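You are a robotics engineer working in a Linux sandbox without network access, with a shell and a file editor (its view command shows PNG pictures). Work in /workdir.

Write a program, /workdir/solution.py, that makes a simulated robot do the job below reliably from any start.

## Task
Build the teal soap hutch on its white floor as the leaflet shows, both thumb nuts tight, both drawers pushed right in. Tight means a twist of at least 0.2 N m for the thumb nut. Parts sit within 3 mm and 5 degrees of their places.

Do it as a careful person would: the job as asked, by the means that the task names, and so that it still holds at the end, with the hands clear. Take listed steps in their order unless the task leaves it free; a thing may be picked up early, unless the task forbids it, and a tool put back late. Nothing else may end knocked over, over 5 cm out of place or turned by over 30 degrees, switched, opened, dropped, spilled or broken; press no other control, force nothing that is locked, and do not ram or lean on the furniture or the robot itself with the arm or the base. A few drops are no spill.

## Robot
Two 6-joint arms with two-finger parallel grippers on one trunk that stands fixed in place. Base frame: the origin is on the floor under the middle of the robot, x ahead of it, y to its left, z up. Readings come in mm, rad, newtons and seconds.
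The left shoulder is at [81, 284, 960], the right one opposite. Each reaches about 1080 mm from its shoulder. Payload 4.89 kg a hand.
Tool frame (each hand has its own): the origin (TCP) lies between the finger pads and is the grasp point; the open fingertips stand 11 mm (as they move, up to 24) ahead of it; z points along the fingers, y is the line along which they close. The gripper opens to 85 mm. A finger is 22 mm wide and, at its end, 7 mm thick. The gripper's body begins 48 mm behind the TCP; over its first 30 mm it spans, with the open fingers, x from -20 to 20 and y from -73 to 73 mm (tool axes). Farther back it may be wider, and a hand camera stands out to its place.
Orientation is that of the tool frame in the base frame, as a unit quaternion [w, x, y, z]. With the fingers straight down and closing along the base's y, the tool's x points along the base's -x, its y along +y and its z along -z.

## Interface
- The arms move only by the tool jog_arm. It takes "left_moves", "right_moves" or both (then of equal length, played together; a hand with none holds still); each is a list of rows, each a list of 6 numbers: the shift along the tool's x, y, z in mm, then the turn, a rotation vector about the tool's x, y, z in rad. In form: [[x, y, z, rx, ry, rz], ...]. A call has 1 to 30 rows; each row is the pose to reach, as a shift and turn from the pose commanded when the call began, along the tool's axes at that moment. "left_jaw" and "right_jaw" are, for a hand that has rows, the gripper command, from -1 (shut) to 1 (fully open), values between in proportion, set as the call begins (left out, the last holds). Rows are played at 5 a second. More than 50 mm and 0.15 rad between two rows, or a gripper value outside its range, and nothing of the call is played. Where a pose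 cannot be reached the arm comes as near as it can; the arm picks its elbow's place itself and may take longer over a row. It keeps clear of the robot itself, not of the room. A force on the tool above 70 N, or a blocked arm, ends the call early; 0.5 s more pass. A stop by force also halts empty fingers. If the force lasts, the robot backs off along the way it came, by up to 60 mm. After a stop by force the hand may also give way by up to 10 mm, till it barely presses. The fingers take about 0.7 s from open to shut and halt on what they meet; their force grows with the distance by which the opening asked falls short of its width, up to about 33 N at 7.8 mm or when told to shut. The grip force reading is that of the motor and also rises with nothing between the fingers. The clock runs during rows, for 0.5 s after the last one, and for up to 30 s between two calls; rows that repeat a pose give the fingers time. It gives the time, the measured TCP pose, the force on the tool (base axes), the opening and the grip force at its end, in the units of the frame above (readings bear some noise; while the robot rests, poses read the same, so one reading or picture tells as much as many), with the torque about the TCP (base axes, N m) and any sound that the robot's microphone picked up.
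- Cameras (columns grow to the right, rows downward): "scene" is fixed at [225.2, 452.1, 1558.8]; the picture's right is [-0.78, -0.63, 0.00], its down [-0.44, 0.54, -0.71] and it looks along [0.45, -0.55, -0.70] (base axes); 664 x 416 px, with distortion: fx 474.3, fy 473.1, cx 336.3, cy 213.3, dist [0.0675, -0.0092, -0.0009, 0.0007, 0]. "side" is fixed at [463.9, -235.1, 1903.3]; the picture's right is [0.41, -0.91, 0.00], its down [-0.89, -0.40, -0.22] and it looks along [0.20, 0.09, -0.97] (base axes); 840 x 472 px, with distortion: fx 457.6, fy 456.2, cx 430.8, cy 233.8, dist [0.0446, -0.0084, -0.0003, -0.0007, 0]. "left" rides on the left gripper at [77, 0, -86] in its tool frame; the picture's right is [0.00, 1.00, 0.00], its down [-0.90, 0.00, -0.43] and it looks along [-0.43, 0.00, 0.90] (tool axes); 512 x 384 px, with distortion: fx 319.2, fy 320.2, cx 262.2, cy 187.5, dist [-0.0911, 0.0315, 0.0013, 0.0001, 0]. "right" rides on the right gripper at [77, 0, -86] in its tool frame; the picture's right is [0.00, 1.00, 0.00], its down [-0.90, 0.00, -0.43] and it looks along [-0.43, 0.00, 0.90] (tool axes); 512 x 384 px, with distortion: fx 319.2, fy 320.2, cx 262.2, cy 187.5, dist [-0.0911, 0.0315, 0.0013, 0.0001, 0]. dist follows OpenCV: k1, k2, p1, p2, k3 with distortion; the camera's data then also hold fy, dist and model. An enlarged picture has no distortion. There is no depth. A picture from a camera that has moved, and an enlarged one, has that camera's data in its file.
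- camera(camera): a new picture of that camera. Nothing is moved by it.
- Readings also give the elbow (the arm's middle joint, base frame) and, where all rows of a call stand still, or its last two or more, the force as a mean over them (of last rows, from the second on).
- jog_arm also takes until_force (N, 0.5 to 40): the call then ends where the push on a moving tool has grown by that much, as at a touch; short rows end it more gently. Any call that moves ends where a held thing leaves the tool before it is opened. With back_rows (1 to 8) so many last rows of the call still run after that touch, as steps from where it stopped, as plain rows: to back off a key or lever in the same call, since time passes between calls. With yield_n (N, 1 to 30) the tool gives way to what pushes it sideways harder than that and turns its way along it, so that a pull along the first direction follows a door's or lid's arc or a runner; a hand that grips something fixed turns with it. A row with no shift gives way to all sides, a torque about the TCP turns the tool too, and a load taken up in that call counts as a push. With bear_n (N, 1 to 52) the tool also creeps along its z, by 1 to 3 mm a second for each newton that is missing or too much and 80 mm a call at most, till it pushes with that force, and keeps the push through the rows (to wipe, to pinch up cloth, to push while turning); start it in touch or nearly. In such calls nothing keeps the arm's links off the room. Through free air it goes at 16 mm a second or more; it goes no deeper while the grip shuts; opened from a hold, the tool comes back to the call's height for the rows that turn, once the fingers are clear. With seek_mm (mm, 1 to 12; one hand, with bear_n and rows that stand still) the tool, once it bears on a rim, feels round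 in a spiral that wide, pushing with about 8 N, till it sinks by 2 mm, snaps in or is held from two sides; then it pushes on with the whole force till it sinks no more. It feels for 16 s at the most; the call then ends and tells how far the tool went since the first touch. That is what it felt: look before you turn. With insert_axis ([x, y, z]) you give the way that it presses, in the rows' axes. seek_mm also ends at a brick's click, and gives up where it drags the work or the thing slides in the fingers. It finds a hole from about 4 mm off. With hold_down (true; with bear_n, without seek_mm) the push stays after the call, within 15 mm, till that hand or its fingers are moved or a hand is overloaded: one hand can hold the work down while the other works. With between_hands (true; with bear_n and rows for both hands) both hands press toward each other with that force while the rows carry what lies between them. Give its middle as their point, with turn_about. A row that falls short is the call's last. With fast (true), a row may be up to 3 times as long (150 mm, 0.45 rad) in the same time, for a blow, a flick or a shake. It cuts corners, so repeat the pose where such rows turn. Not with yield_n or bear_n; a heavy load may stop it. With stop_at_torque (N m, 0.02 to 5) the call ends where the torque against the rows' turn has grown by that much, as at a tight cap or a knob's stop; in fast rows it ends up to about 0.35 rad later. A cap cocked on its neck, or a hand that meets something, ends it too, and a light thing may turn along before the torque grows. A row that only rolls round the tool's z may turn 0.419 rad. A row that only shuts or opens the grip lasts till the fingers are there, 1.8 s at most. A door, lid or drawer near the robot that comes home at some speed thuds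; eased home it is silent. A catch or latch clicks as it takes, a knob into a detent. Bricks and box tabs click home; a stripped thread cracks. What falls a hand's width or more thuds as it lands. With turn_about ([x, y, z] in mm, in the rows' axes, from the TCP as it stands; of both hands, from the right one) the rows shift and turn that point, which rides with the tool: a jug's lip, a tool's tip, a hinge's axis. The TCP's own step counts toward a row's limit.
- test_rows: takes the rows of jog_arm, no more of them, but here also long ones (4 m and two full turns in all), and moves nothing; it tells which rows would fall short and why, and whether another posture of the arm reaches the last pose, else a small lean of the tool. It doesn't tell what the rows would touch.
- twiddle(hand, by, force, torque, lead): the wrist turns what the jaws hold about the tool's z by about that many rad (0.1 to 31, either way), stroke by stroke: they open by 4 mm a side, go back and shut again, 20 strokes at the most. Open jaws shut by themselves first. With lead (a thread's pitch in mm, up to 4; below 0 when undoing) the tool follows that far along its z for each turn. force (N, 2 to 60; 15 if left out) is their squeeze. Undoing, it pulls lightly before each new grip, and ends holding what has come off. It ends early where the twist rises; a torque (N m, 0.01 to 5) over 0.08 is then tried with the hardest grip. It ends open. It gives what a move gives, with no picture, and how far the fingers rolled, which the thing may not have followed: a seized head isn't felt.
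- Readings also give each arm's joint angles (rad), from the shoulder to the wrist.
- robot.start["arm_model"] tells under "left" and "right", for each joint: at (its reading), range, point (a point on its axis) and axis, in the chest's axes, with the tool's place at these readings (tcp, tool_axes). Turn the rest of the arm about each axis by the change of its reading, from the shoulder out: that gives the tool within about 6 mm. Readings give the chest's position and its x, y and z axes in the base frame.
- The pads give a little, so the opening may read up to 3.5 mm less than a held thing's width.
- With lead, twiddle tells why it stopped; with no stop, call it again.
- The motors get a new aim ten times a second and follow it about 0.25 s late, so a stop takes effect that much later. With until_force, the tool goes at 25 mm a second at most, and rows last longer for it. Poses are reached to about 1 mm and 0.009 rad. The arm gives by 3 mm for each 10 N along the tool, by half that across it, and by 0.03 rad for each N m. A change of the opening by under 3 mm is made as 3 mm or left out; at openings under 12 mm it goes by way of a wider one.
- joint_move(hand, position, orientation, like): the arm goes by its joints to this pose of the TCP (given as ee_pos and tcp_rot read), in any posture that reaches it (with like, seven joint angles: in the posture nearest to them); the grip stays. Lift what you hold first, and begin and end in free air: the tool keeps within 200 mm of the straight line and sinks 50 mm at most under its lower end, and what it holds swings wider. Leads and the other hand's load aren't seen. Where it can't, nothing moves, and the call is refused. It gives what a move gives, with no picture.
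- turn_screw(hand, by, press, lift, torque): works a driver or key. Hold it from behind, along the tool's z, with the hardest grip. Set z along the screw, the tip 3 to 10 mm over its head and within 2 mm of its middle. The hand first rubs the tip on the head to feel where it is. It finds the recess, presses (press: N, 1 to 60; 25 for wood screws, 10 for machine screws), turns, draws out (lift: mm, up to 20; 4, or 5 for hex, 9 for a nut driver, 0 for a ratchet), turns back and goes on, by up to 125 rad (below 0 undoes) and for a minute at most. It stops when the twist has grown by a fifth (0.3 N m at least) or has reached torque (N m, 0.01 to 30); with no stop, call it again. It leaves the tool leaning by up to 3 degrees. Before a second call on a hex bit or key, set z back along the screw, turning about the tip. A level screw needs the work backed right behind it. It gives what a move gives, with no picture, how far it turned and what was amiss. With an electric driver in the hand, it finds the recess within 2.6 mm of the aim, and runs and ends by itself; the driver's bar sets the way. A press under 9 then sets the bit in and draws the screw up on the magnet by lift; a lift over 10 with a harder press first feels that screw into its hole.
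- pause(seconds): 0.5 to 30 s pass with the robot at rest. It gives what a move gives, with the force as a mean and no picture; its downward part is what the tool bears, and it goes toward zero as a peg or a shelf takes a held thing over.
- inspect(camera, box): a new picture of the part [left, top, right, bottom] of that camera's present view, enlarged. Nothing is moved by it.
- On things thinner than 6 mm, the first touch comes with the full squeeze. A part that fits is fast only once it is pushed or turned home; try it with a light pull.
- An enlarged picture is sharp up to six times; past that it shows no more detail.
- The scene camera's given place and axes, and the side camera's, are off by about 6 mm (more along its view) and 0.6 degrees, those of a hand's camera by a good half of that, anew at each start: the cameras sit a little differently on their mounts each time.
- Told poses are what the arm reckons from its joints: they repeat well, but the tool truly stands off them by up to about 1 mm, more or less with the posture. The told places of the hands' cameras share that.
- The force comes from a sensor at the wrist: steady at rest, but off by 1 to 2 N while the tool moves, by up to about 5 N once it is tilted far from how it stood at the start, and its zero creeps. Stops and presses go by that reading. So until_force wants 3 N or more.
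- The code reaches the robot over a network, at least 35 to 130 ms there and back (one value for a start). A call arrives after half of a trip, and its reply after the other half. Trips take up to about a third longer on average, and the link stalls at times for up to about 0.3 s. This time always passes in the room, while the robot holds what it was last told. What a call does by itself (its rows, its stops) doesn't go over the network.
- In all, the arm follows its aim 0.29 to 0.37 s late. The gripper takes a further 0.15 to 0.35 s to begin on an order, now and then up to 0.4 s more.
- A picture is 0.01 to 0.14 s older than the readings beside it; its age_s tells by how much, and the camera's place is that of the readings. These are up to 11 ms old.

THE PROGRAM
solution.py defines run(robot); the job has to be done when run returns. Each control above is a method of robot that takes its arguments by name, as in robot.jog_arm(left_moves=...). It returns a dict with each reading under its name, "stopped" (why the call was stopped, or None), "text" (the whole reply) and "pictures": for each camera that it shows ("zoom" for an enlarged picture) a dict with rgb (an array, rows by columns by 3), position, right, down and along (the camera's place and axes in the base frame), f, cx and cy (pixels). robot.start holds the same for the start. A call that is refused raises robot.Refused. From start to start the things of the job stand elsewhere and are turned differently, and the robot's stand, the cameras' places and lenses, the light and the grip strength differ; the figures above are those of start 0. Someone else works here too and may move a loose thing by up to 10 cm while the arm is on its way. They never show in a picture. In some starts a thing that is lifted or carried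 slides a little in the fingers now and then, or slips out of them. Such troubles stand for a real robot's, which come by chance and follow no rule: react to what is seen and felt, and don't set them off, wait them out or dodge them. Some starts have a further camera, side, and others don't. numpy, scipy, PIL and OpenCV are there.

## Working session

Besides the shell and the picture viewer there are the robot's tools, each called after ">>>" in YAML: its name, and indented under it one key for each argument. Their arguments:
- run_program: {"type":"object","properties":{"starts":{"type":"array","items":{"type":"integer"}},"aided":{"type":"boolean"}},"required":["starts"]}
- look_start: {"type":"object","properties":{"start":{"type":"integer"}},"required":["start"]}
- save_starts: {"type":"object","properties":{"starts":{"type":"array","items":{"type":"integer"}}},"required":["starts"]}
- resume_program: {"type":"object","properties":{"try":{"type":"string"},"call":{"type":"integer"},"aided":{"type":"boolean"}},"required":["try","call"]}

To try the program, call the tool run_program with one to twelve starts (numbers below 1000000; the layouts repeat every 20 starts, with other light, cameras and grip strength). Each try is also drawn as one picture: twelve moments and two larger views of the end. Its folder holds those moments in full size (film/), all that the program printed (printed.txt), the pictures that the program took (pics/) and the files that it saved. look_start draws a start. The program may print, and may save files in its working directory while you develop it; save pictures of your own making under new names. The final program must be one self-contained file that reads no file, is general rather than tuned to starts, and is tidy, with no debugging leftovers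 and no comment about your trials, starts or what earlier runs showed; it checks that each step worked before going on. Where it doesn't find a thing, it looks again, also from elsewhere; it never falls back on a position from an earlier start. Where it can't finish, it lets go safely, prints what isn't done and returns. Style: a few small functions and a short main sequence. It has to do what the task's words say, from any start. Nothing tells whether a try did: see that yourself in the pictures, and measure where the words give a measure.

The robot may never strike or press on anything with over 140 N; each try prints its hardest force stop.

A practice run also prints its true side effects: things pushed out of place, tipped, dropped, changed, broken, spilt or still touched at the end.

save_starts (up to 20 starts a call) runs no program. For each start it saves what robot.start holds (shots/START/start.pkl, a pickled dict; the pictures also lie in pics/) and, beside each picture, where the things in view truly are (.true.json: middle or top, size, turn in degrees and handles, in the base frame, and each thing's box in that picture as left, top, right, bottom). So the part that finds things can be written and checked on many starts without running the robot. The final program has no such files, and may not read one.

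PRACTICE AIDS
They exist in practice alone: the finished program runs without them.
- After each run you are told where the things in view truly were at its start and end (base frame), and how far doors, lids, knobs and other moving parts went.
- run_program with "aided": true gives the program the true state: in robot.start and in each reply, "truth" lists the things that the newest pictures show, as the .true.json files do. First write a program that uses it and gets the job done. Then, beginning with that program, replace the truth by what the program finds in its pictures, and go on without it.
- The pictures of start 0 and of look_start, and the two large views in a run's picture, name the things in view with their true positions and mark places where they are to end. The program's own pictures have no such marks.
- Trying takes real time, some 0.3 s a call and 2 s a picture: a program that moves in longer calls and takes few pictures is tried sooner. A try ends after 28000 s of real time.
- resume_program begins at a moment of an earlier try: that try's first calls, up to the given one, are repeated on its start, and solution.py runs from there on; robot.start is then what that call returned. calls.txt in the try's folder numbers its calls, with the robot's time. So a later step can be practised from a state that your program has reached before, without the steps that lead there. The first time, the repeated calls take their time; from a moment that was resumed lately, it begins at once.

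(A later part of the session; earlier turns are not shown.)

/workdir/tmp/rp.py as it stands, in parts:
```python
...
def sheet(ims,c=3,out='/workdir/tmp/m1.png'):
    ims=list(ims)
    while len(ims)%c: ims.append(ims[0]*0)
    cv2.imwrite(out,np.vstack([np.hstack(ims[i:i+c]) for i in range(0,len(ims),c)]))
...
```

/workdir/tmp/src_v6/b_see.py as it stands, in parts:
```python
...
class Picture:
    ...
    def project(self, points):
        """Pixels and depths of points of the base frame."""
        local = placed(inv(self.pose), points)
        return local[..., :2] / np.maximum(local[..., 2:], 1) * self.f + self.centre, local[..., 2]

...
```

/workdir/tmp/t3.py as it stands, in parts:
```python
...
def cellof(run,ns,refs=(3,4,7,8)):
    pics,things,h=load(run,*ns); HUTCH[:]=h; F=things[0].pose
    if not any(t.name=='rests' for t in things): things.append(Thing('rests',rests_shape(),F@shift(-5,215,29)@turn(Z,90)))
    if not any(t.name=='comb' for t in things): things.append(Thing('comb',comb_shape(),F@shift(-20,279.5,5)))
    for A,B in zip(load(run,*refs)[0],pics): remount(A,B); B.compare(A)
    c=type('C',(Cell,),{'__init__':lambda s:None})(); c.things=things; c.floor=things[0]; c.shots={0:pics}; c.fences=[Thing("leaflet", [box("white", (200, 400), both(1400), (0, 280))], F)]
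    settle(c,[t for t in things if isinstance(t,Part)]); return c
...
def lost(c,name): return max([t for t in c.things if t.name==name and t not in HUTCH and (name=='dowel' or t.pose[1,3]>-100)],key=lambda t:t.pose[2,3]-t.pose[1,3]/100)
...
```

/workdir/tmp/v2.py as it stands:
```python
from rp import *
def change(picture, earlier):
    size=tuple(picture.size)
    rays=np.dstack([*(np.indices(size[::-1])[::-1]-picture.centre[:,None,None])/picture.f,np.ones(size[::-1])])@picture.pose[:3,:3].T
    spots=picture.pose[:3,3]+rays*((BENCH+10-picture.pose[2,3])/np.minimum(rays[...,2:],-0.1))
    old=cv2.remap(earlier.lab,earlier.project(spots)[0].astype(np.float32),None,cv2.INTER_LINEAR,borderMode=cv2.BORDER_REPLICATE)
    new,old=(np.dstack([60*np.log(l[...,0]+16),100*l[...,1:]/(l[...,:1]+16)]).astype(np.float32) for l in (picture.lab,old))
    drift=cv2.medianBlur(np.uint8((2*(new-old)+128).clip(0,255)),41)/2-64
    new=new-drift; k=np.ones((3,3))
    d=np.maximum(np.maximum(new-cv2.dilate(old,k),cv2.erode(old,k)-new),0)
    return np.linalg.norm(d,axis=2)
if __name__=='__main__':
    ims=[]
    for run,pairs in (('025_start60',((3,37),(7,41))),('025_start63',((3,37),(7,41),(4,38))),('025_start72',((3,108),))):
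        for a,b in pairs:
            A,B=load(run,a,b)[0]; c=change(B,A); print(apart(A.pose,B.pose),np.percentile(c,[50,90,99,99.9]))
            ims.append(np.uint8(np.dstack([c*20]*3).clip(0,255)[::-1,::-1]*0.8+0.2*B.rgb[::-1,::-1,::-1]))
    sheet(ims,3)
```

```bash
cd /workdir; cat tmp/cat.py; python tmp/cat.py 027_start107 151 156 161 185; grep "fit#15[16]\|fit#161\|fit#185" -A1 runs/027_start107/printed.txt | cut -c1-160 | grep -v "^--" | head -30; sed -n 75,239p src/b_see.py
```

```text
import sys,cv2,numpy as np
# cat.py run n n n ... -> tmp/m1.png (fit pictures, 3 tiles a row)
t=[]
for n in sys.argv[2:]:
    a=cv2.imread(f'/workdir/runs/{sys.argv[1]}/fit{int(n):04d}.jpg')
    for k in range(a.shape[1]//512):
        b=a[:,512*k:512*k+512].copy(); cv2.putText(b,n,(4,14),0,.5,(0,255,255),1); t.append(b)
c=3 if len(t)!=4 and len(t)>2 else min(2,len(t))
while len(t)%c: t.append(t[0]*0)
cv2.imwrite('/workdir/tmp/m1.png',np.vstack([np.hstack(t[i:i+c]) for i in range(0,len(t),c)]))
  fit#151 cams [0.00 0.00] [1.86 0.09]
  fit#151 dowel 0.85 moved[-0.9 1.0 -1.9 0.0 0.1 -0.0] cams [0.69 0.01] [0.10 0.01]
     like 0.82
  fit#151 dowel 0.81 moved[-1.1 0.8 0.9 0.0 0.5 -0.0] cams [0.68 0.01] [0.13 0.01]
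     like 0.78
  fit#151 dowel 0.82 moved[-1.2 0.8 13.0 0.0 0.5 -0.0] cams [0.72 0.01] [0.15 0.01]
     like 0.79
  fit#156 cams [2.74 0.06] [3.34 0.14] [3.09 0.16]
  fit#156 dowel 0.74 moved[1.4 2.8 1.4 0.1 0.0 -0.0] cams [0.27 0.00] [0.33 0.01] [0.32 0.02]
     like 0.69
  fit#156 dowel 0.74 moved[1.4 2.9 4.4 0.0 0.1 -0.0] cams [0.29 0.01] [0.33 0.01] [0.32 0.01]
     like 0.70
  fit#156 dowel 0.31 moved[0.5 0.7 2.0 -0.0 -0.7 -0.0] cams [0.06 0.00] [0.35 0.01] [0.31 0.01]
     like 0.26
  fit#161 cams [4.76 0.12] [3.45 0.14] [3.39 0.14]
  fit#161 dowel 0.67 moved[0.3 0.5 0.2 -0.0 0.0 0.0] cams [1.52 0.03] [0.33 0.01] [0.37 0.01]
     like 0.53
  fit#161 dowel 0.65 moved[0.1 0.3 3.1 -0.0 0.1 0.0] cams [1.36 0.02] [0.34 0.01] [0.36 0.01]
     like 0.51
  fit#161 dowel 0.40 moved[0.4 -0.1 0.8 -0.0 -1.5 -0.0] cams [0.15 0.00] [0.34 0.01] [0.35 0.01]
     like 0.31
  fit#185 cams [1.07 0.02] [3.44 0.12] [3.45 0.13]
  fit#185 dowel 0.60 moved[0.2 1.4 0.6 0.0 0.1 -0.0] cams [0.12 0.00] [0.39 0.01] [0.35 0.01]
     like 0.50
  fit#185 dowel 0.58 moved[-2.2 -2.7 1.7 0.1 0.2 -0.0] cams [0.37 0.00] [0.41 0.01] [0.37 0.01]
     like 0.53
  fit#185 dowel 0.49 moved[0.7 -0.1 2.7 0.0 -0.1 0.0] cams [0.19 0.00] [0.39 0.01] [0.36 0.01]
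     like 0.40
    a, b = placed(thing.pose, thing.edges[:, 0]), placed(thing.pose, thing.edges[:, 1])
    normals = thing.edges[:, 2:] @ thing.pose[:3, :3].T
    front = np.einsum("eki,ei->ek", normals, picture.pose[:3, 3] - a) > 0
    sharp = (normals[:, 0] * normals[:, 1]).sum(1) < 0.8
    corner = normals.sum(1)
    rim = unit(np.cross(b - a, a - picture.pose[:3, 3]))
    rim = np.where(front.all(1)[:, None], unit(corner), rim * np.sign((rim * corner).sum(1))[:, None])
    a, b = (end + BEVEL * sharp[:, None] * (rim - corner) for end in (a, b))
    (from_pixel, from_depth), (to_pixel, to_depth) = picture.project(a), picture.project(b)
    shown = ((front.sum(1) == 1) | (front.all(1) & sharp)) & (np.minimum(from_depth, to_depth) > 20)
    counts = np.ceil(np.linalg.norm(to_pixel - from_pixel, axis=1) / 4).clip(1, 300).astype(int) * shown
    edge = np.repeat(np.arange(len(a)), counts)
    along = (np.arange(len(edge)) - (np.cumsum(counts) - counts)[edge] + 0.5) / counts[edge]
    points = a[edge] + along[:, None] * (b - a)[edge]
    pixels, depth = picture.project(points)
    across = unit(to_pixel - from_pixel)[edge, ::-1] * [1, -1]
    near, look, colour = rendering

    def beside(image, offset):
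        u, v = np.round(pixels + offset * across).clip(0, picture.size - 1).astype(int).T
        return image[v, u]

    keep = ((pixels > 5) & (pixels < picture.size - 6)).all(1) & (beside(near, 0) * (depth - 2) < 1)
    keep &= beside(look, -1.6) != beside(look, 1.6)
    alone = (beside(look, -4) == beside(look, -1.6)) & (beside(look, 4) == beside(look, 1.6))
    step = beside(colour, 1.6) - beside(colour, -1.6)
    return points[keep], pixels[keep], across[keep], step[keep], alone[keep]


def contrast(picture, pixels, across, step, reach):
    """How strong an edge of the expected sense is at each pixel from -reach to reach across."""
    line = pixels[:, None] + np.arange(-reach - 1, reach + 2)[:, None] * across[:, None]
    aside = 1.2 * across[:, None, ::-1] * [1, -1]
    lab = sum(cv2.remap(picture.lab, (line + k * aside).astype(np.float32), None, cv2.INTER_LINEAR,
                        borderMode=cv2.BORDER_REPLICATE) for k in (-1, 0, 1)) / 3
    slope = (lab[:, 2:] - lab[:, :-2]) / 2
    sense = np.einsum("npi,ni->np", unit(slope), unit(step * [0.5, 1, 1]))
    return np.linalg.norm(slope, axis=2) * np.where(step.any(1)[:, None], (1 + 2 * sense).clip(0, 1), 1)


def leverage(picture, points, across, pose):
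    """How far each point moves across its edge, in pixels, for a small step of pose."""
    local = placed(inv(picture.pose), points)
    inward = -(across * local[:, :2]).sum(1) / local[:, 2]
    pull = np.c_[across, inward] * picture.f / local[:, 2:] @ picture.pose[:3, :3].T @ pose[:3, :3]
    return np.c_[pull, np.cross(placed(inv(pose), points), pull)]


def best_step(strength, rows, spread, expected):
    """The step, within about its spread, that lays the most points on edges."""
    if len(rows) < 10:
        return np.zeros(6)
    strength = cv2.GaussianBlur((strength / (strength + 3)).astype(np.float32), (7, 1), 1.2)
    strength[:, [0, -1]] = strength.mean()
    reach, random = strength.shape[1] // 2, np.random.default_rng(0)
    best, some = np.zeros((1, 6)), np.arange(len(rows))[::len(rows) // 400 + 1]
    for scale in (1.0, 0.4, 0.2, 0.1):
        steps = np.r_[best, best[random.integers(len(best), size=2000)] + random.normal(size=(2000, 6)) * spread * scale]
        at = np.round(steps @ rows[some].T + expected[some] + reach).astype(int).clip(0, 2 * reach)
        score = strength[some, at].mean(1) - 0.003 * ((steps / spread) ** 2).sum(1)
        best = steps[np.argsort(-score)[:20]]
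    return best[0]


def nearest_peaks(strength, expected, width):
    """For each point the offset of the edge near the expected one, and how much it counts."""
    before, here, after = strength[:, :-2], strength[:, 1:-1], strength[:, 2:]
    offset = np.arange(here.shape[1]) - here.shape[1] // 2
    offset = offset + (0.5 * (before - after) / np.minimum(before + after - 2 * here, -1e-6)).clip(-1, 1)
    peak = (here >= before) & (here > after)
    weight = peak * here ** 2 / (here ** 2 + 2) * np.exp(-0.5 * ((offset - expected[:, None]) / width) ** 2)
    pick = np.arange(len(weight)), weight.argmax(1)
    return offset[pick], weight[pick]


def edge_samples(pictures, scene, things, movers, reach):
    """For each point on the things' outlines: how the movers and the mount shift it, the contrast
    across it, how far to trust it, and the numbers of its thing and its picture."""
    samples = []
    for picture in pictures:
        rendering = render(picture, things + [thing for thing in scene if thing not in things])
        for k, thing in enumerate(things):
            points, pixels, across, step, alone = outline(picture, thing, rendering)
            if len(points):
                rows = np.zeros((len(points), len(movers) + 1, 6))
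                rows[:, -1] = rows[:, movers.index(picture)] = -leverage(picture, points, across, picture.pose)
                if thing in movers:
                    rows[:, k] = leverage(picture, points, across, thing.pose)
                samples.append((rows.reshape(len(points), -1), contrast(picture, pixels, across, step, reach),
                                np.where(alone, 0.3, 0.04), np.full(len(points), k), np.full(len(points), movers.index(picture))))
    return [np.concatenate(column) for column in zip(*samples)]


def fit(pictures, scene, spreads, anchors=(), wobble=(1e-3, 1e-6), mount=(1e-3, 1e-6)):
    """Moves things, each by about its spread at most, till their edges lie on those in the pictures.

    Anchors are things that stay. Each picture may be off by wobble (mm, rad), and all of them
    together by mount. Gives the share of its edges that each thing was found to have, and the
    correction of the mount.
    """
    things, movers = [*spreads, *anchors], [*spreads, *pictures]
    spread = np.concatenate([*spreads.values(), *[np.repeat(wobble, 3)] * len(pictures), np.repeat(mount, 3)])
    moved = np.zeros(len(spread))
    for reach, widths in ((30, (3, 2, 1.5)), (8, (2.5, 1.5, 1, 1)), (4, (1.2, 1, 0.8, 0.8))):
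        samples = edge_samples(pictures, scene, things, movers, reach)
        if not samples:
            return dict.fromkeys(things, 0.0), SAME
        rows, strength, trust, owner, source = samples
        expected = np.zeros(len(rows))
        for k in reversed(range(len(movers) if reach > 10 else 0)):
            block, mine = np.s_[6 * k:6 * k + 6], (owner == k) & (k < len(spreads))
            mine |= (source == k) & ((owner >= len(spreads)) | (mount[0] > 1))
            room = spread[block] + spread[-6:] * (k >= len(spreads))
            expected += rows[:, block] @ best_step(strength[mine], rows[mine, block], room, expected[mine])
        for width in widths:
            offset, weight = nearest_peaks(strength, expected, width)
            weighted = rows.T * (weight * trust)
            step = np.linalg.solve(weighted @ rows + np.diag(spread ** -2.0), weighted @ offset - moved / spread ** 2)
            expected = rows @ step
        moved += step
        for k, mover in enumerate(movers):
            mover.pose = mover.pose @ twist(step[6 * k:6 * k + 6] + step[-6:] * (mover in pictures))
    found = {thing: share(rows[owner == k, 6 * k:6 * k + 3], weight[owner == k] > 0.2) for k, thing in enumerate(things[:len(spreads)])}
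    return found, twist(moved[-6:])


def share(pulls, found):
    """The share of edge points that were found; it is less if those that fix one direction are missing."""
    ways, slack = unit(pulls), 6 * np.eye(3)
    worst = eigh(ways[found].T @ ways[found] + slack, ways.T @ ways + slack, eigvals_only=True)[0]
    plain = found.sum() / (len(found) + 5)
    return np.sqrt(plain * min(plain, worst))


def hue(lab):
    """Which of a few plain colours each pixel is nearest to, however brightly it is lit."""
    plain = np.array([LAB[colour] for colour in ("bench", "white", "teal", "brass")], float)
    return cdist(*(c[:, 1:] / (c[:, :1] + 16) for c in (lab, plain))).argmin(1)


def colour_share(pictures, thing, scene):
    """The share of a thing's pixels that have the colour they ought to."""
    others, right = [t for t in scene if t is not thing], []
    for picture in pictures:
        near, _, colour = render(picture, others + [thing])
        mine = near > render(picture, others)[0]
        right += list(hue(picture.lab[mine]) == hue(colour[mine]))
    return sum(right) / (len(right) + 5)


def fresh_share(pictures, thing):
    """The share of a thing's points at which the pictures have changed."""
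    fresh = []
    for picture in pictures:
        pixels = np.round(picture.project(thing.points())[0]).astype(int)
        u, v = pixels[((pixels >= 0) & (pixels < picture.size)).all(1)].T
        fresh += list(picture.fresh[v, u])
    return sum(fresh) / (len(fresh) + 1)


def likeness(pictures, thing, scene, spread, anchors=(), wobble=(1e-3, 1e-6)):
    """Fits a copy of the thing to the pictures; gives how well it fits, from 0 to 1, and its pose."""
    ghost, views = thing.at(thing.pose), [copy.copy(picture) for picture in pictures]
    edges = fit(views, scene, {ghost: spread}, anchors, wobble)[0][ghost]
    return edges * (0.4 + 0.6 * colour_share(views, ghost, scene)), ghost.pose
```

View /workdir/tmp/m1.png

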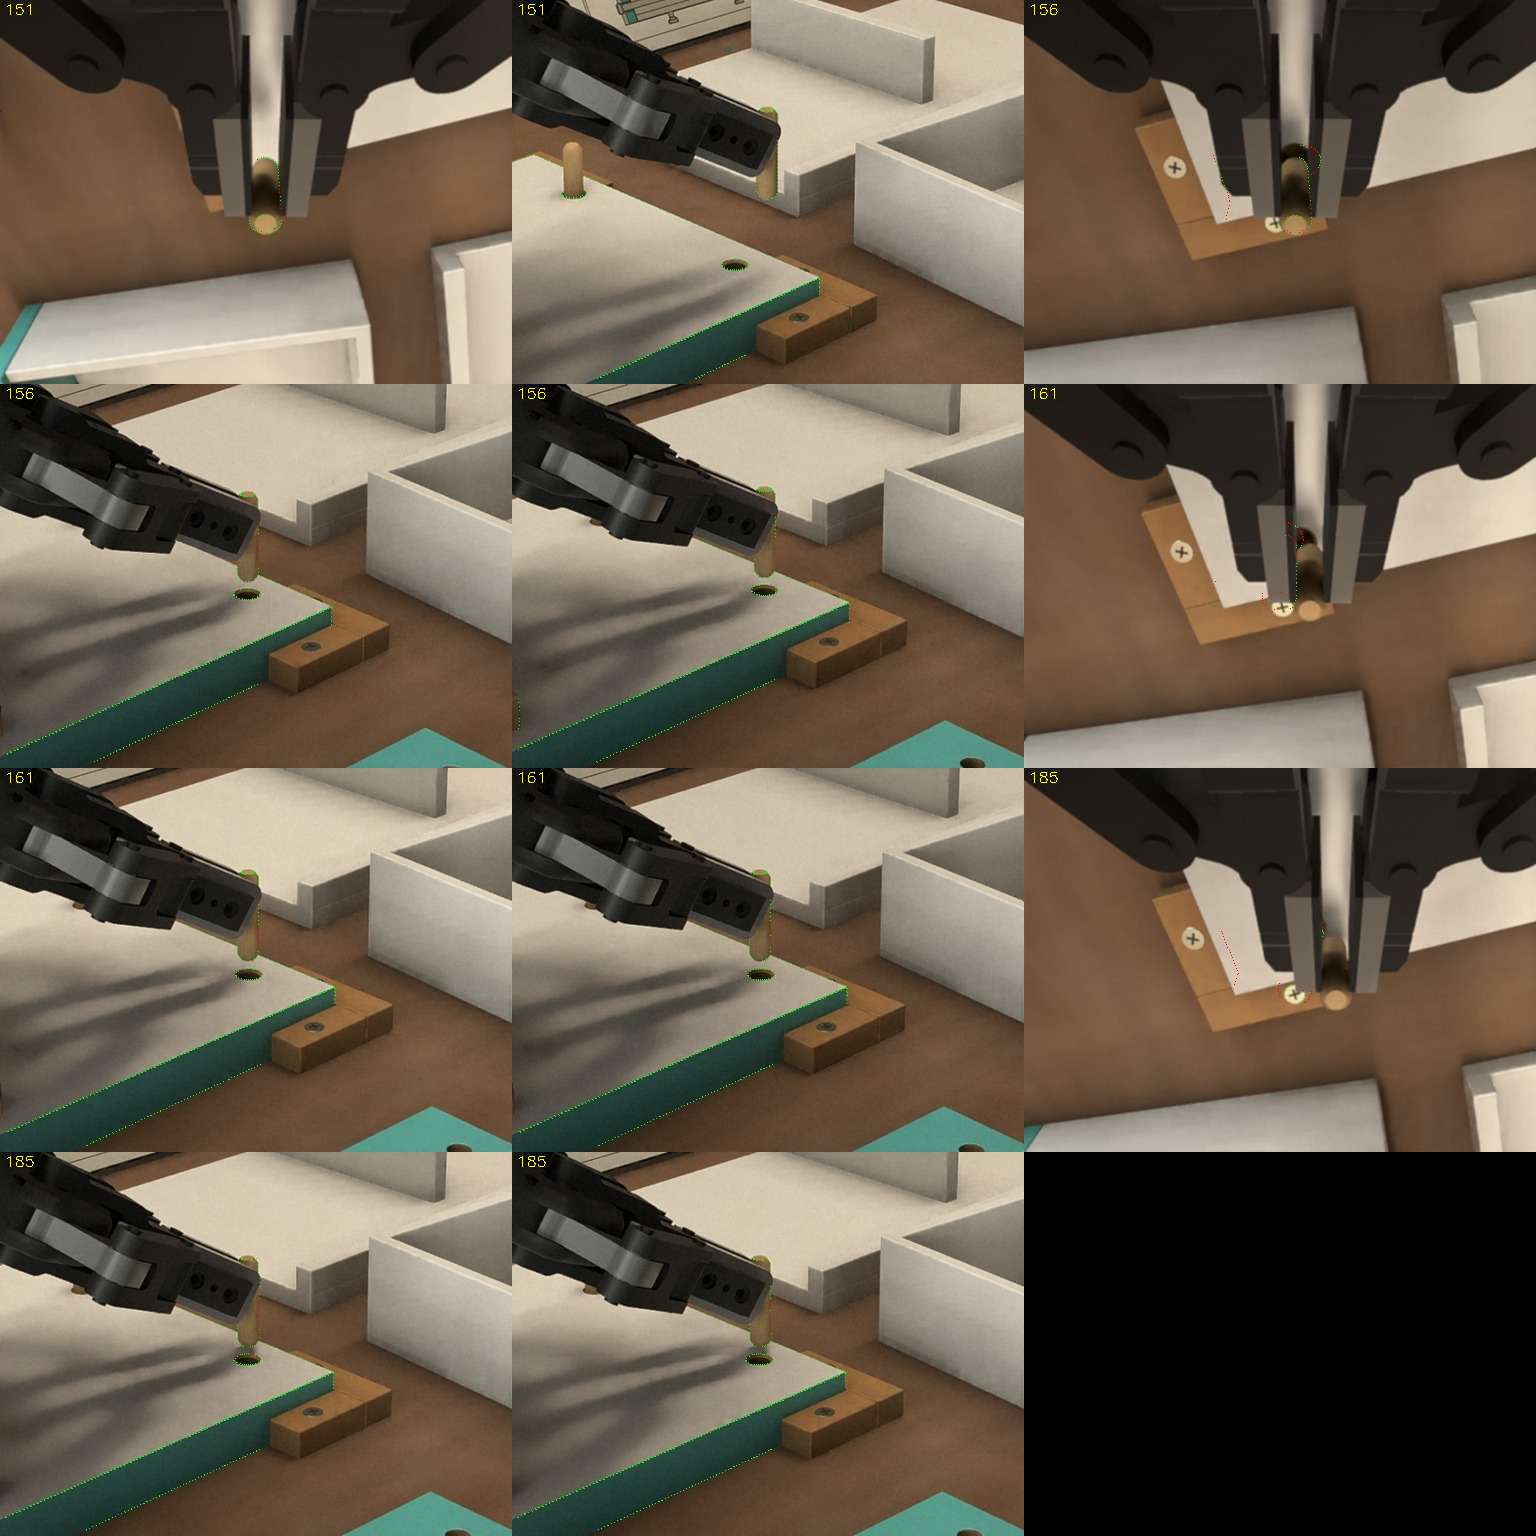

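```bash
cd /workdir/tmp; cat v3.py | head -30; ls ../runs/027_start102/snap* | sed 's/.*snap0//; s/.pkl//' | tr '\n' ' '; cat > t5.py <<'E'
from t3 import *
c=cellof('027_start102',(154,155,158,159)); part=lost(c,'dowel'); ims=[]
for p in c.shots[0]:
    u,v=p.project(np.array([651,202,761.]))[0]; print(u,v)
    if 0<u<512 and 0<v<384:
        for im in (p.rgb,np.uint8(p.rgb*(0.3+0.7*p.fresh[...,None]))):
            ims.append(cv2.resize(cv2.getRectSubPix(np.ascontiguousarray(im[:,:,::-1]),(128,96),(u,v)),(512,384),interpolation=cv2.INTER_CUBIC)[::-1,::-1])
sheet(ims,2,'/workdir/tmp/m1.png')
E
python t5.py
```

```text
from v2 import *
def remount(A,B):
    k=int(np.argmin([apart(P,B.pose)[0] for o,P in B.tools])); A.pose=A.tools[k][1]@inv(B.tools[k][1])@B.pose
if __name__=='__main__':
    ims=[]
    for run,pairs in (('025_start60',((3,37),(7,41))),('025_start63',((3,37),(7,41))),('025_start72',((3,108),)),('021_start25',((7,93),))):
        for a,b in pairs:
            A,B=load(run,a,b)[0]; remount(A,B); c=change(B,A); print(apart(A.pose,B.pose),np.percentile(c,[50,90,99,99.9]))
            ims.append(np.uint8(np.dstack([c*20]*3).clip(0,255)[::-1,::-1]*0.8+0.2*B.rgb[::-1,::-1,::-1]))
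    sheet(ims,3)
003 004 007 008 011 013 015 017 020 022 024 026 028 035 038 049 050 053 054 057 059 061 063 066 074 075 077 078 080 087 088 091 102 103 106 107 110 112 114 116 118 125 126 128 129 131 138 139 143 154 155 158 159 162 164 166 168 171 173 175 177 180 181 184 185 188 190 192 194 196 198 200 202 204 206 208 210 213 214 217 218 221 223 225 227 229 231 233 235 238 249 250 253 254 257 259 261 263 266 268 270 272 275 276 279 280 283 285 287 289 291 293 295 297 299 301 303 305 308 309 312 313 316 318 320 322 324 326 328 330 176.2383324220728 67.25277341199158
562.4227303050541 70.56328565823199
376.6480359196763 67.9094771336275
762.3073995419359 67.88127316579063
```

```bash
cd /workdir; ls; wc -l src/*; cat tmp/cA.py; cat tmp/chaos.py
```

```text
build.py
pics
runs
shots
solution.py
src
start0
tmp
  262 src/a2_parts.py
  173 src/a_geom.py
  107 src/b2_search.py
  239 src/b_see.py
  240 src/c_arm.py
  151 src/d_plan.py
  174 src/e_find.py
  348 src/f_build.py
  131 src/zdev.py
 1825 total
SCRIPT = [(9, drag_test), (0, 1), (1, 1), (2, 1), (3, 1)]
# chaos: injected drops
DROPS = {}; rng = None
_travel = Arm.travel
def travel_drop(self, goal, opening=None):
    if self.load is not None and DROPS.get(self.load, 0) > 0 and apart(self.pose, goal)[0] > 100:
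        DROPS[self.load] -= 1; poses = self.route(goal) or []
        k = int(len(poses) * rng.uniform(0.05, 0.55)); self.play(poses[:k + 1])
        print("  INJECT drop", self.load.name, "at", fmt(self.load.pose[:3, 3]))
        self.jaws(min(self.opening + 10, WIDE)); self.jaws(0)
    return _travel(self, goal, opening)
Arm.travel = travel_drop
_way_home = way_home
def way_home(cell, part):
    pl = _way_home(cell, part)
    if pl: print(" PLAN", pl.arm.name, f"cost {pl.cost:.0f} w{pl.grip.width} play {pl.grip.play:.0f} skew {apart(SAME, pl.grip.skew)[1]:.0f} tilt {np.degrees(np.arccos(-pl.grip.pose[2, 2])):.0f}", "home" if pl.goal is part.home else fmt(pl.goal.pose[:3, 3]), pl.way.finish.__name__)
    return pl
def run(robot):
    global R, rng
    R = Counted(robot, 0); summary = []; t0 = time.time()
    rng = np.random.default_rng(int(robot.start["pictures"]["left"]["rgb"].astype(np.int64).sum()))
    cell = Cell(R); parts = all_parts(); find_all(cell, parts)
    for k, what in SCRIPT:
        part = parts[k]; n0 = R.n; print(f"== {k} {part.name} from call {R.n}")
        try:
            if callable(what): r = what(cell, parts, part)
            else:
                DROPS[part] = what; handle(cell, part, way_home); r = f"{offset(part, part.home.pose):.1f}"
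                part.pose = part.home.pose; cell.hutch.append(part)
            summary.append(f"{k}#{n0}:{r}")
        except Exception as e:
            summary.append(f"{k}#{n0}:FAILED#{R.n} " + "".join(traceback.format_exception(e)[-1:])[-70:].strip()); traceback.print_exc()
            for arm in cell.arms: stand_clear(arm)
            cell.things.remove(part)
            if k in (4, 5): break
    for arm in cell.arms: stand_clear(arm)
    print(" " * 60 * PAD + "\n" + " ".join(summary), "|", ", ".join(EVENTS), f"real {time.time() - t0:.0f}s")
def drag_test(cell, parts, part):
    for spot in spots(cell, part, SAME):
        if 20 < apart(spot, part.pose)[0] and (pl := dragged(cell, part, part.pads, spot)):
            print(" DRAG", fmt(part.pose[:3, 3]), fmt(spot[:3, 3]), apart(spot, part.pose)); drag(cell, pl, part)
            pl.arm.slide(pl.arm.aim @ shift(z=-30)); ok = glance(cell, pl.arm, part)
            return f"drag {ok} {fmt(step_between(spot, part.pose) * DEG)}"
```

```bash
cd /workdir; cat src/d_plan.py
```

```text
# ---------------------------------------------------------------- choosing a hand and a grip

STAND_OFF = 70.0
SEATED = 4.0  # how far off its place a seated part may seem to be, at its worst point
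EASY = 40.0  # the cost up to which a plan is good enough to count on
SLACK = 4.0  # by how much the margins may shrink once the part is in the hand
READY = shift(-15, 0, 28)  # leaves room for a part that has slid down in the fingers
Plan = collections.namedtuple("Plan", "cost arm grip take goal way")


def wider(grip):
    return min(grip.width + grip.play, WIDE)


def offset(part, pose):
    """How far the part lies from a pose, at its worst point."""
    return min(np.linalg.norm(part.points() - part.at(pose @ alike).points(), axis=1).max() for alike in part.alike)


def strain(arm, poses, near, opening, things, slack=0.0):
    """What it costs to go through poses at the edge of the reach, and through near close to things."""
    spare = np.array([arm.spare(pose) for pose in poses])
    if spare.min() < 4 - slack:
        return np.inf
    gaps = np.concatenate([arm.gaps(pose, opening, things) for pose in near])
    if gaps.min() < 0.5 - slack:
        return np.inf
    return np.exp(2 - spare / 14).sum() + np.exp(0.5 - gaps / 4).sum() - 6 * min(gaps.min() - 0.5, 0)


def way_out(part):
    """The moves that lift a part clear; a tall one that has fallen is first stood up on its foot."""
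    up = part.pose[:3, 2]
    angle = np.degrees(np.arccos(min(up[2], 1))) * part.tall
    turns = [turn_at(part.pose[:3, 3], unit(np.cross(up, Z)), angle * k) for k in np.linspace(0, 1, round(angle / 10) + 1)]
    return turns[1:] + [shift(z=45 if part.tall else 30) @ turns[-1]]


def best_take(cell, arm, part, grip):
    """The least strain of taking the part, the fingertips as level as can be, and the turn of the part to do it with."""
    options = [(np.inf, None)]
    takes = [alike @ grip.skew for alike in part.alike]
    slants = np.abs([(part.pose @ take @ grip.pose)[2, 1] for take in takes])
    for take in itertools.compress(takes, slants < slants.min() + 0.13):
        pose = part.pose @ take @ grip.pose
        if pose[2, 2] < 0:
            near = [pose, pose @ shift(z=-30), pose @ shift(z=-STAND_OFF)]
            lifted = [move @ pose for move in way_out(part.at(part.pose @ take))]
            slack = SLACK / 2 * (grip.cost >= RARE)
            options.append((strain(arm, near + lifted, near + lifted[:-1], wider(grip), cell.obstacles(), slack), take))
    return min(options, key=lambda option: option[0])


def best_way(cell, arm, part, grip, goal, turns, slack=0.0):
    """The easiest way to the goal, in the base frame, for a part in this grip and turned by one of the turns."""
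    options = []
    for alike, way in itertools.product(turns, goal.ways(grip)):
        held, after = ([goal.pose @ pose @ alike for pose in poses] for poses in (way.held, way.after))
        helper, near = [goal.pose @ pose for pose in way.helper], [pose @ grip.pose for pose in held + after]
        near.append(near[-1] @ shift(z=-40))
        cost = way.cost + strain(arm, near + [READY @ near[0]], near, wider(grip), cell.obstacles(part), slack)
        cost += 40 * any(arm.other.spare(pose) < 4 for pose in helper)
        options.append(Way(cost, held, way.finish, after, helper, alike))
    return min(options, key=lambda way: way.cost)


def choose(cell, part, goal, most=np.inf, grips=None):
    """The easiest plan to take a part from where it lies to the goal, or None."""
    best = Plan(most, None, None, None, None, None)
    for grip, arm in itertools.product(sorted(grips or part.grips, key=lambda grip: grip.cost), cell.arms):
        cost, take = best_take(cell, arm, part, grip) if grip.cost < best.cost else (np.inf, None)
        if grip.cost + cost < best.cost:
            way = best_way(cell, arm, part, grip, goal, [alike for alike in part.alike if alike[2, 2] > 0])
            best = min(best, Plan(grip.cost + cost + way.cost, arm, grip, take, goal, way), key=lambda plan: plan.cost)
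    return best if best.arm else None


@contextlib.contextmanager
def imagined(poses):
    """Thinks of things as lying elsewhere for a while."""
    real = {thing: thing.pose for thing in poses}
    for thing, pose in poses.items():
        thing.pose = pose
    yield
    for thing, pose in real.items():
        thing.pose = pose


def spots(cell, part, rest):
    """Free places for a part to rest, on the bench or the hutch's floor, those near it and square to the hutch first."""
    step, margin = (10, 7) if part.size > 50 else (30, 35)
    options = []
    for x, y in itertools.product(*(np.arange(low, high, step) for low, high in zip(*cell.span))):
        for angle, level in itertools.product((0, 15, -15, 45, -45, 90, -90, 180), (BENCH, cell.floor.pose[2, 3] + FLOOR_TOP)):
            pose = shift(x, y, level) @ turn(Z, angle) @ rest
            far, turned = np.hypot(x - part.pose[0, 3] + 35, y - part.pose[1, 3]), apart(part.pose, pose)[1]
            options.append((far + (abs(angle) + turned) / 2, len(options), pose))
    for _, _, pose in sorted(options):
        points = placed(pose, part.dots)
        if (cell.span[0] < points[:, :2]).all() and (points[:, :2] < cell.span[1]).all():
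            feet = points[points[:, 2] < points[:, 2].min() + 0.5]
            borne = np.minimum(feet[:, 2] - BENCH, cell.floor.distance(feet)).max() < 1
            if borne and all(clearances(cell, part, shift(z=up) @ pose).min() > up - 1 for up in (0, margin)):
                yield pose


def carried(cell, part, grips, spot):
    return choose(cell, part, Goal(spot, (), from_above(15)), grips=grips)


def dragged(cell, part, grips, spot):
    way = [part.pose @ twist(share * step_between(part.pose, spot)) for share in np.linspace(0.2, 1, 9)]
    if apart(part.pose, spot)[1] < 25 and min(clearances(cell, part, shift(z=2) @ pose).min() for pose in way) > 1:
        return choose(cell, part, Goal(spot, (), lambda grip: [Way(0, [SAME], drag)]), grips=grips)
    return None


def detour(cell, part, built=()):
    """A plan to move the part to a place from which it can be built in, once these others are, or else righted."""
    up = part.pose[2, 2]
    for moved_to, grips in ((carried, part.grips), (dragged, part.pads)):
        grips = [grip for grip in grips if any(best_take(cell, arm, part, grip)[0] < np.inf for arm in cell.arms)]
        for rest in part.rests if grips else []:
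            for spot in itertools.islice(spots(cell, part, rest), 40):
                plan = moved_to(cell, part, grips, spot)
                with imagined({part: spot, **{other: other.home.pose for other in built}}):
                    if plan and (rest[2, 2] > up + 0.5 or choose(cell, part, part.home, EASY)):
                        return plan
    raise Failure(f"no hand gets at the {part.name}")


def way_home(cell, part):
    """The next plan that gets the part nearer to its place, or None once it is there."""
    if offset(part, part.home.pose) < SEATED:
        return None
    return choose(cell, part, part.home) or detour(cell, part)


def way_aside(cell, part, built):
    """A plan to move a part that these others would bar the way to, once they are built in, or else None."""
    with imagined({other: other.home.pose for other in built}):
        free = choose(cell, part, part.home, EASY)
    return None if free else detour(cell, part, built)


def way_back(cell, plan, part, origin):
    """A plan to put a held part back where it was taken from."""
    goal = Goal(origin, (), from_above(45 if part.tall else 25))
    return plan._replace(goal=goal, way=best_way(cell, plan.arm, part, plan.grip._replace(pose=plan.arm.grip), goal, [SAME], SLACK))
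```

```bash
cd /workdir; cat src/c_arm.py
```

```text
# ---------------------------------------------------------------- the arms

UPPER_ARM, FOREARM, WRIST_OFFSET, WRIST_LINK, WRIST_TO_TCP = 425, 392, 134, 100, 242
WIDE = 85.0


@functools.lru_cache
def gripper(opening):
    return Thing("gripper", hand_shape(opening))


class Arm:
    """One arm with its gripper and camera.

    Its posture is told by six numbers: the bearing, radius and height of the wrist, seen from
    the shoulder, and the pitch, lean and roll of the tool.
    """

    def __init__(self, cell, name, side):
        self.cell, self.name, self.side = cell, name, side
        self.shoulder = shift(*cell.reading["chest position"]) @ shift(60, 420 * side)
        self.lens = Picture(cell.reading["pictures"][name], SAME)
        self.camera, self.mount = inv(self.pose) @ self.lens.pose, SAME
        self.aim, self.load, self.grip = self.pose, None, None
        self.rest = shift(430, 470 * side, BENCH + 420) @ fingers_down(0, 10)

    def read(self, what):
        return np.array(self.cell.reading[f"{self.name}_{what}"], float)

    @property
    def pose(self):
        pose = shift(*self.read("ee_pos"))
        pose[:3, :3] = Rotation.from_quat(np.roll(self.read("tcp_rot"), -1)).as_matrix()
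        return pose

    @property
    def opening(self):
        return float(self.read("opening").clip(0, WIDE))

    @property
    def other(self):
        return next(arm for arm in self.cell.arms if arm is not self)

    def posture(self, pose):
        x, y, z = placed(inv(self.shoulder) @ pose, -WRIST_TO_TCP * Z)
        radius = np.sqrt(max(x * x + y * y - WRIST_OFFSET ** 2, 1))
        bearing = np.degrees(np.arctan2(y, x) + self.side * np.arctan2(WRIST_OFFSET, radius))
        axes = turn(Z, -bearing) @ pose @ turn(Y, 180)
        angles = np.arctan2(axes[0, 2], axes[2, 2]), np.arcsin(-axes[1, 2].clip(-1, 1)), np.arctan2(axes[1, 0], axes[1, 1])
        return np.r_[bearing, radius - WRIST_LINK * np.cos(angles[0]), z + WRIST_LINK * np.sin(angles[0]), np.degrees(angles)]

    def chain(self, posture):
        """The tool's pose in a posture, and balls (centre and radius) that fill out the arm."""
        bearing, radius, height, pitch, lean, roll = posture
        plane, across = self.shoulder @ turn(Z, bearing), -self.side * WRIST_OFFSET
        link = plane @ shift(radius, across, height) @ turn(Y, pitch)
        hand = link @ shift(WRIST_LINK) @ turn(X, lean) @ turn(Z, roll) @ turn(Y, 180) @ shift(z=WRIST_TO_TCP)
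        span = np.hypot(radius, height)
        rise = np.arctan2(height, radius) + np.arccos(min((span ** 2 + UPPER_ARM ** 2 - FOREARM ** 2) / (2 * span * UPPER_ARM), 1))
        elbow, wrist = UPPER_ARM * np.array([np.cos(rise), 0, np.sin(rise)]), np.array([radius, 0, height])
        centres = np.vstack([placed(plane, np.linspace(0.4 * elbow, elbow, 5) + across * Y), placed(plane, np.linspace(elbow, wrist, 8)),
                             placed(plane, np.linspace(wrist - 0.15 * across * Y, wrist + 0.7 * across * Y, 4)),
                             placed(link, np.outer((-20, 25, 70), X)),
                             placed(hand, np.outer((-265, -220, -175, -130), Z))])
        return hand, np.c_[centres, np.repeat([50, 62, 50], [12, 5, 7])]

    def spare(self, pose):
        """About how many mm the arm has to spare in this pose; below 0 it is out of reach."""
        bearing, radius, height, pitch, lean, roll = self.posture(pose)
        return min(UPPER_ARM + FOREARM - np.hypot(radius, height), radius - 220, placed(pose, -WRIST_TO_TCP * Z)[0] - 200,
                   6 * (173.5 - abs(roll)), 6 * (72 - abs(lean)), 6 * (70 - abs(pitch + 20)), 6 * (80 - abs(bearing)))

    def balls(self, pose):
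        hand = [(0, 0, -10, 45), (0, 35, -70, 45), (0, -35, -70, 45), (70, 0, -98, 35)]
        return np.vstack([self.chain(self.posture(pose))[1], [(*placed(pose, ball[:3]), ball[3]) for ball in hand]])

    def gaps(self, pose, opening, things, load=None, balls=None):
        """The room that the arm and its load, at this pose, leave to the bench, to things and to balls."""
        dots = [placed(pose, gripper(round(opening)).dots)]
        dots += [load.at(pose @ inv(self.grip)).points()] if load else []
        body = np.vstack([np.insert(np.vstack(dots), 3, 0, axis=1), self.chain(self.posture(pose))[1]])
        low, high = body[:, :3] - body[:, 3:], body[:, :3] + body[:, 3:]
        gaps = [low[:, 2].min() - BENCH]
        for thing in things:
            corners = placed(thing.pose, thing.corners)
            close = body[((low < corners.max(0) + 50) & (high > corners.min(0) - 50)).all(1)]
            gaps.append((thing.distance(close[:, :3]) - close[:, 3]).min() if len(close) else np.inf)
        if balls is not None:
            gaps.append((cdist(body[:, :3], balls[:, :3]) - body[:, 3:] - balls[:, 3]).min() - 65)
        return np.array(gaps)

    def call(self, control, **options):
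        reading = self.cell.reading
        try:
            reading.update(getattr(self.cell.robot, control)(**options))
        except self.cell.robot.Refused as refusal:
            raise Trouble(f"the {self.name} arm refused: {refusal}")
        for arm in self.cell.arms:
            if arm.load and arm.opening < 2:
                part, arm.load, self.aim = arm.load, None, self.pose
                raise Trouble(f"the {part.name} slipped out of the fingers")
            if arm.load:
                arm.load.pose = arm.pose @ inv(arm.grip)
        return reading["stopped"] or ("out of reach" if "out of reach" in reading["text"] else None)

    def play(self, poses, opening=None, **options):
        """Moves the tool through the poses, one a row; gives why it was stopped, if it was."""
        if opening is not None:
            options[f"{self.name}_jaw"] = float(np.clip(2 * opening / WIDE - 1, -1, 1))
        for k in range(0, len(poses), 30):
            rows = [step_between(self.aim, pose).tolist() for pose in poses[k:k + 30]]
            stopped = self.call("jog_arm", **{f"{self.name}_moves": rows}, **options)
            self.aim = self.pose if stopped or "bear_n" in options else self.aim @ twist(rows[-1])
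            if stopped:
                return stopped
        return None

    def slide(self, goal, stride=25.0, **options):
        """Moves the tool in a straight line, by stride a row."""
        step = step_between(self.aim, goal)
        count = int(max(np.linalg.norm(step[:3]), np.linalg.norm(step[3:]) * 300) / stride) + 1
        return self.play([self.aim @ twist(step * k / count) for k in range(1, count + 1)], **options)

    def sync(self):
        """In free air the tool stands near its aim; this keeps the aim as reckoned from drifting."""
        self.aim = self.aim @ twist(0.3 * step_between(self.aim, self.pose))

    def jaws(self, opening):
        self.play([self.aim] * 3, opening)

    def route(self, goal):
        """Rows that lead to the goal, over and in front of what is in the way, or None."""
        ends = np.array([self.posture(self.aim), self.posture(goal)])
        things, balls = self.cell.obstacles(self.load), self.other.balls(self.other.pose)
        needed = np.minimum(self.gaps(self.aim, self.opening, things, self.load, balls) - 0.5, 2)
        best, least = None, np.inf
        for up, back in sorted(itertools.product((0, 50, 110, 180, 260), (0, 90, 190)), key=sum):
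            cost = (up + back) / 300
            if cost >= least:
                break
            vias = ends + [0, -back, up, 0, 0, 0]
            vias[:, 1] = np.minimum(vias[:, 1], np.sqrt(np.maximum((UPPER_ARM + FOREARM - 12) ** 2 - vias[:, 2] ** 2, 0)))
            poses = self.rows_through([ends[0], *vias, ends[1]] if cost else ends)
            for pose in poses[:-1]:
                gaps = self.gaps(pose, self.opening, things, self.load, balls)
                cost += np.exp(1.5 - gaps / (11 if self.load else 7)).sum() if (gaps > needed).all() else np.inf
                if cost >= least:
                    break
            else:
                best, least = poses, cost
        return best

    def rows_through(self, postures):
        poses = []
        for a, b in zip(postures, postures[1:]):
            marks = [self.chain(posture)[0] for posture in np.linspace(a, b, 9)]
            longest = max(max(np.array(apart(*pair)) / (36, 6.5)) for pair in zip(marks, marks[1:]))
            poses += [self.chain(posture)[0] for posture in np.linspace(a, b, int(8 * longest) + 2)[1:]]
        return poses

    def travel(self, goal, opening=None):
        """Takes the tool through free air to the goal; the other arm makes room if it has to."""
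        poses = self.route(goal)
        stopped = self.play(poses + [goal], opening) if poses else "no free way"
        if stopped in ("no free way", "out of reach") and not self.other.load and self.other.park():
            return self.travel(goal, opening)
        if not stopped and apart(self.pose, goal)[0] > 4:
            self.aim = self.pose
            stopped = self.slide(goal, 5)
        if stopped:
            raise Blocked(f"the {self.name} arm did not get there: {stopped}")
        self.sync()

    def park(self):
        """Takes the arm out of the way; tells whether it had to move."""
        if apart(self.pose, self.rest)[0] < 20 or not self.route(self.rest):
            return False
        self.travel(self.rest, WIDE)
        return True

    def snap(self, points=None, detail=1.0):
        """A picture by this hand's camera, enlarged to show the points; at detail 1, a mm fills about 4 pixels at most."""
        low, high = np.zeros(2), self.lens.size
        if points is not None:
            self.lens.pose = self.pose @ self.camera
            pixels, depth = self.lens.project(points)
            pixels = pixels.clip(0, high)
            half = np.maximum(np.ptp(pixels, axis=0) / 2 + 10, high * np.clip(42 / detail / depth.mean(), 1 / 12, 1))
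            middle = (pixels.min(0) + pixels.max(0)) / 2
            low, high = np.maximum(middle - half, 0), np.minimum(middle + half, high)
        reply = self.cell.robot.inspect(camera=self.name, box=[int(v) for v in (*low, *high)])
        picture = Picture(reply["pictures"]["zoom"], self.mount)
        picture.hands = [gripper(round(arm.opening)).at(arm.pose) for arm in self.cell.arms]
        return picture

    def eye_pose(self, target, yaw, pitch, distance):
        """The tool's pose from which the camera sees the target a little off the fingers."""
        sight = self.camera @ turn(X, 5)
        pose = fingers_down(yaw, pitch - np.degrees(np.arccos(sight[2, 2])))
        return shift(*(target - placed(pose @ sight, distance * Z))) @ pose

    def watch(self, points, way, distance=420.0, keep_off=()):
        """Takes the camera to where it has a free view of the points, from about the given way."""
        target, options = points.mean(0), []
        balls = np.vstack([self.other.balls(pose) for pose in (self.other.pose, *keep_off)])
        for yaw, pitch, far in itertools.product(range(-135, 136, 15), (15, 30, 42, 54, 66), (1, 1.3, 1.7, 2.2)):
            pose = self.eye_pose(target, yaw, pitch, far * distance)
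            if self.spare(pose) > 25:
                eye = (pose @ self.camera)[:3, 3]
                rays = np.linspace(points, eye, 20)[2:]
                hidden = (cdist(rays.reshape(-1, 3), balls[:, :3]) < balls[:, 3]).any(1).reshape(len(rays), -1)
                for thing in self.cell.things:
                    hidden |= (thing.distance(rays.reshape(-1, 3)) < 0).reshape(hidden.shape)
                cost = 1 - unit(target - eye) @ unit(way) + 0.3 * far + hidden.any(0).mean()
                options.append((cost + apart(self.pose, pose)[0] / 4000, len(options), pose))
        for _, _, pose in sorted(options):
            if self.gaps(pose, WIDE, self.cell.obstacles(), balls=balls).min() > 25 and self.route(pose):
                with contextlib.suppress(Blocked):
                    return self.travel(pose, WIDE)
        raise Trouble(f"the {self.name} camera finds no view")


class Cell:
    """The robot, the things that it has seen, and fences round what else it must keep clear of."""

    def __init__(self, robot):
        self.robot, self.reading = robot, dict(robot.start)
        self.arms = [Arm(self, "left", 1), Arm(self, "right", -1)]
        self.floor = Thing("floor", floor_shape())
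        self.things, self.hutch, self.fences, self.span = [], [self.floor], [], (AREA_LOW, AREA_LOW + CELL * AREA_CELLS)
        self.unseen = [Thing("unseen", [box("bench", (550, 1200), both(2000), (0, 200))], shift(z=BENCH))]
        self.shots, self.first_shots = {arm: [] for arm in self.arms}, {}

    def others(self, but):
        return [thing for thing in self.things if thing is not but]

    def obstacles(self, but=None):
        return self.others(but) + self.fences + self.unseen
```

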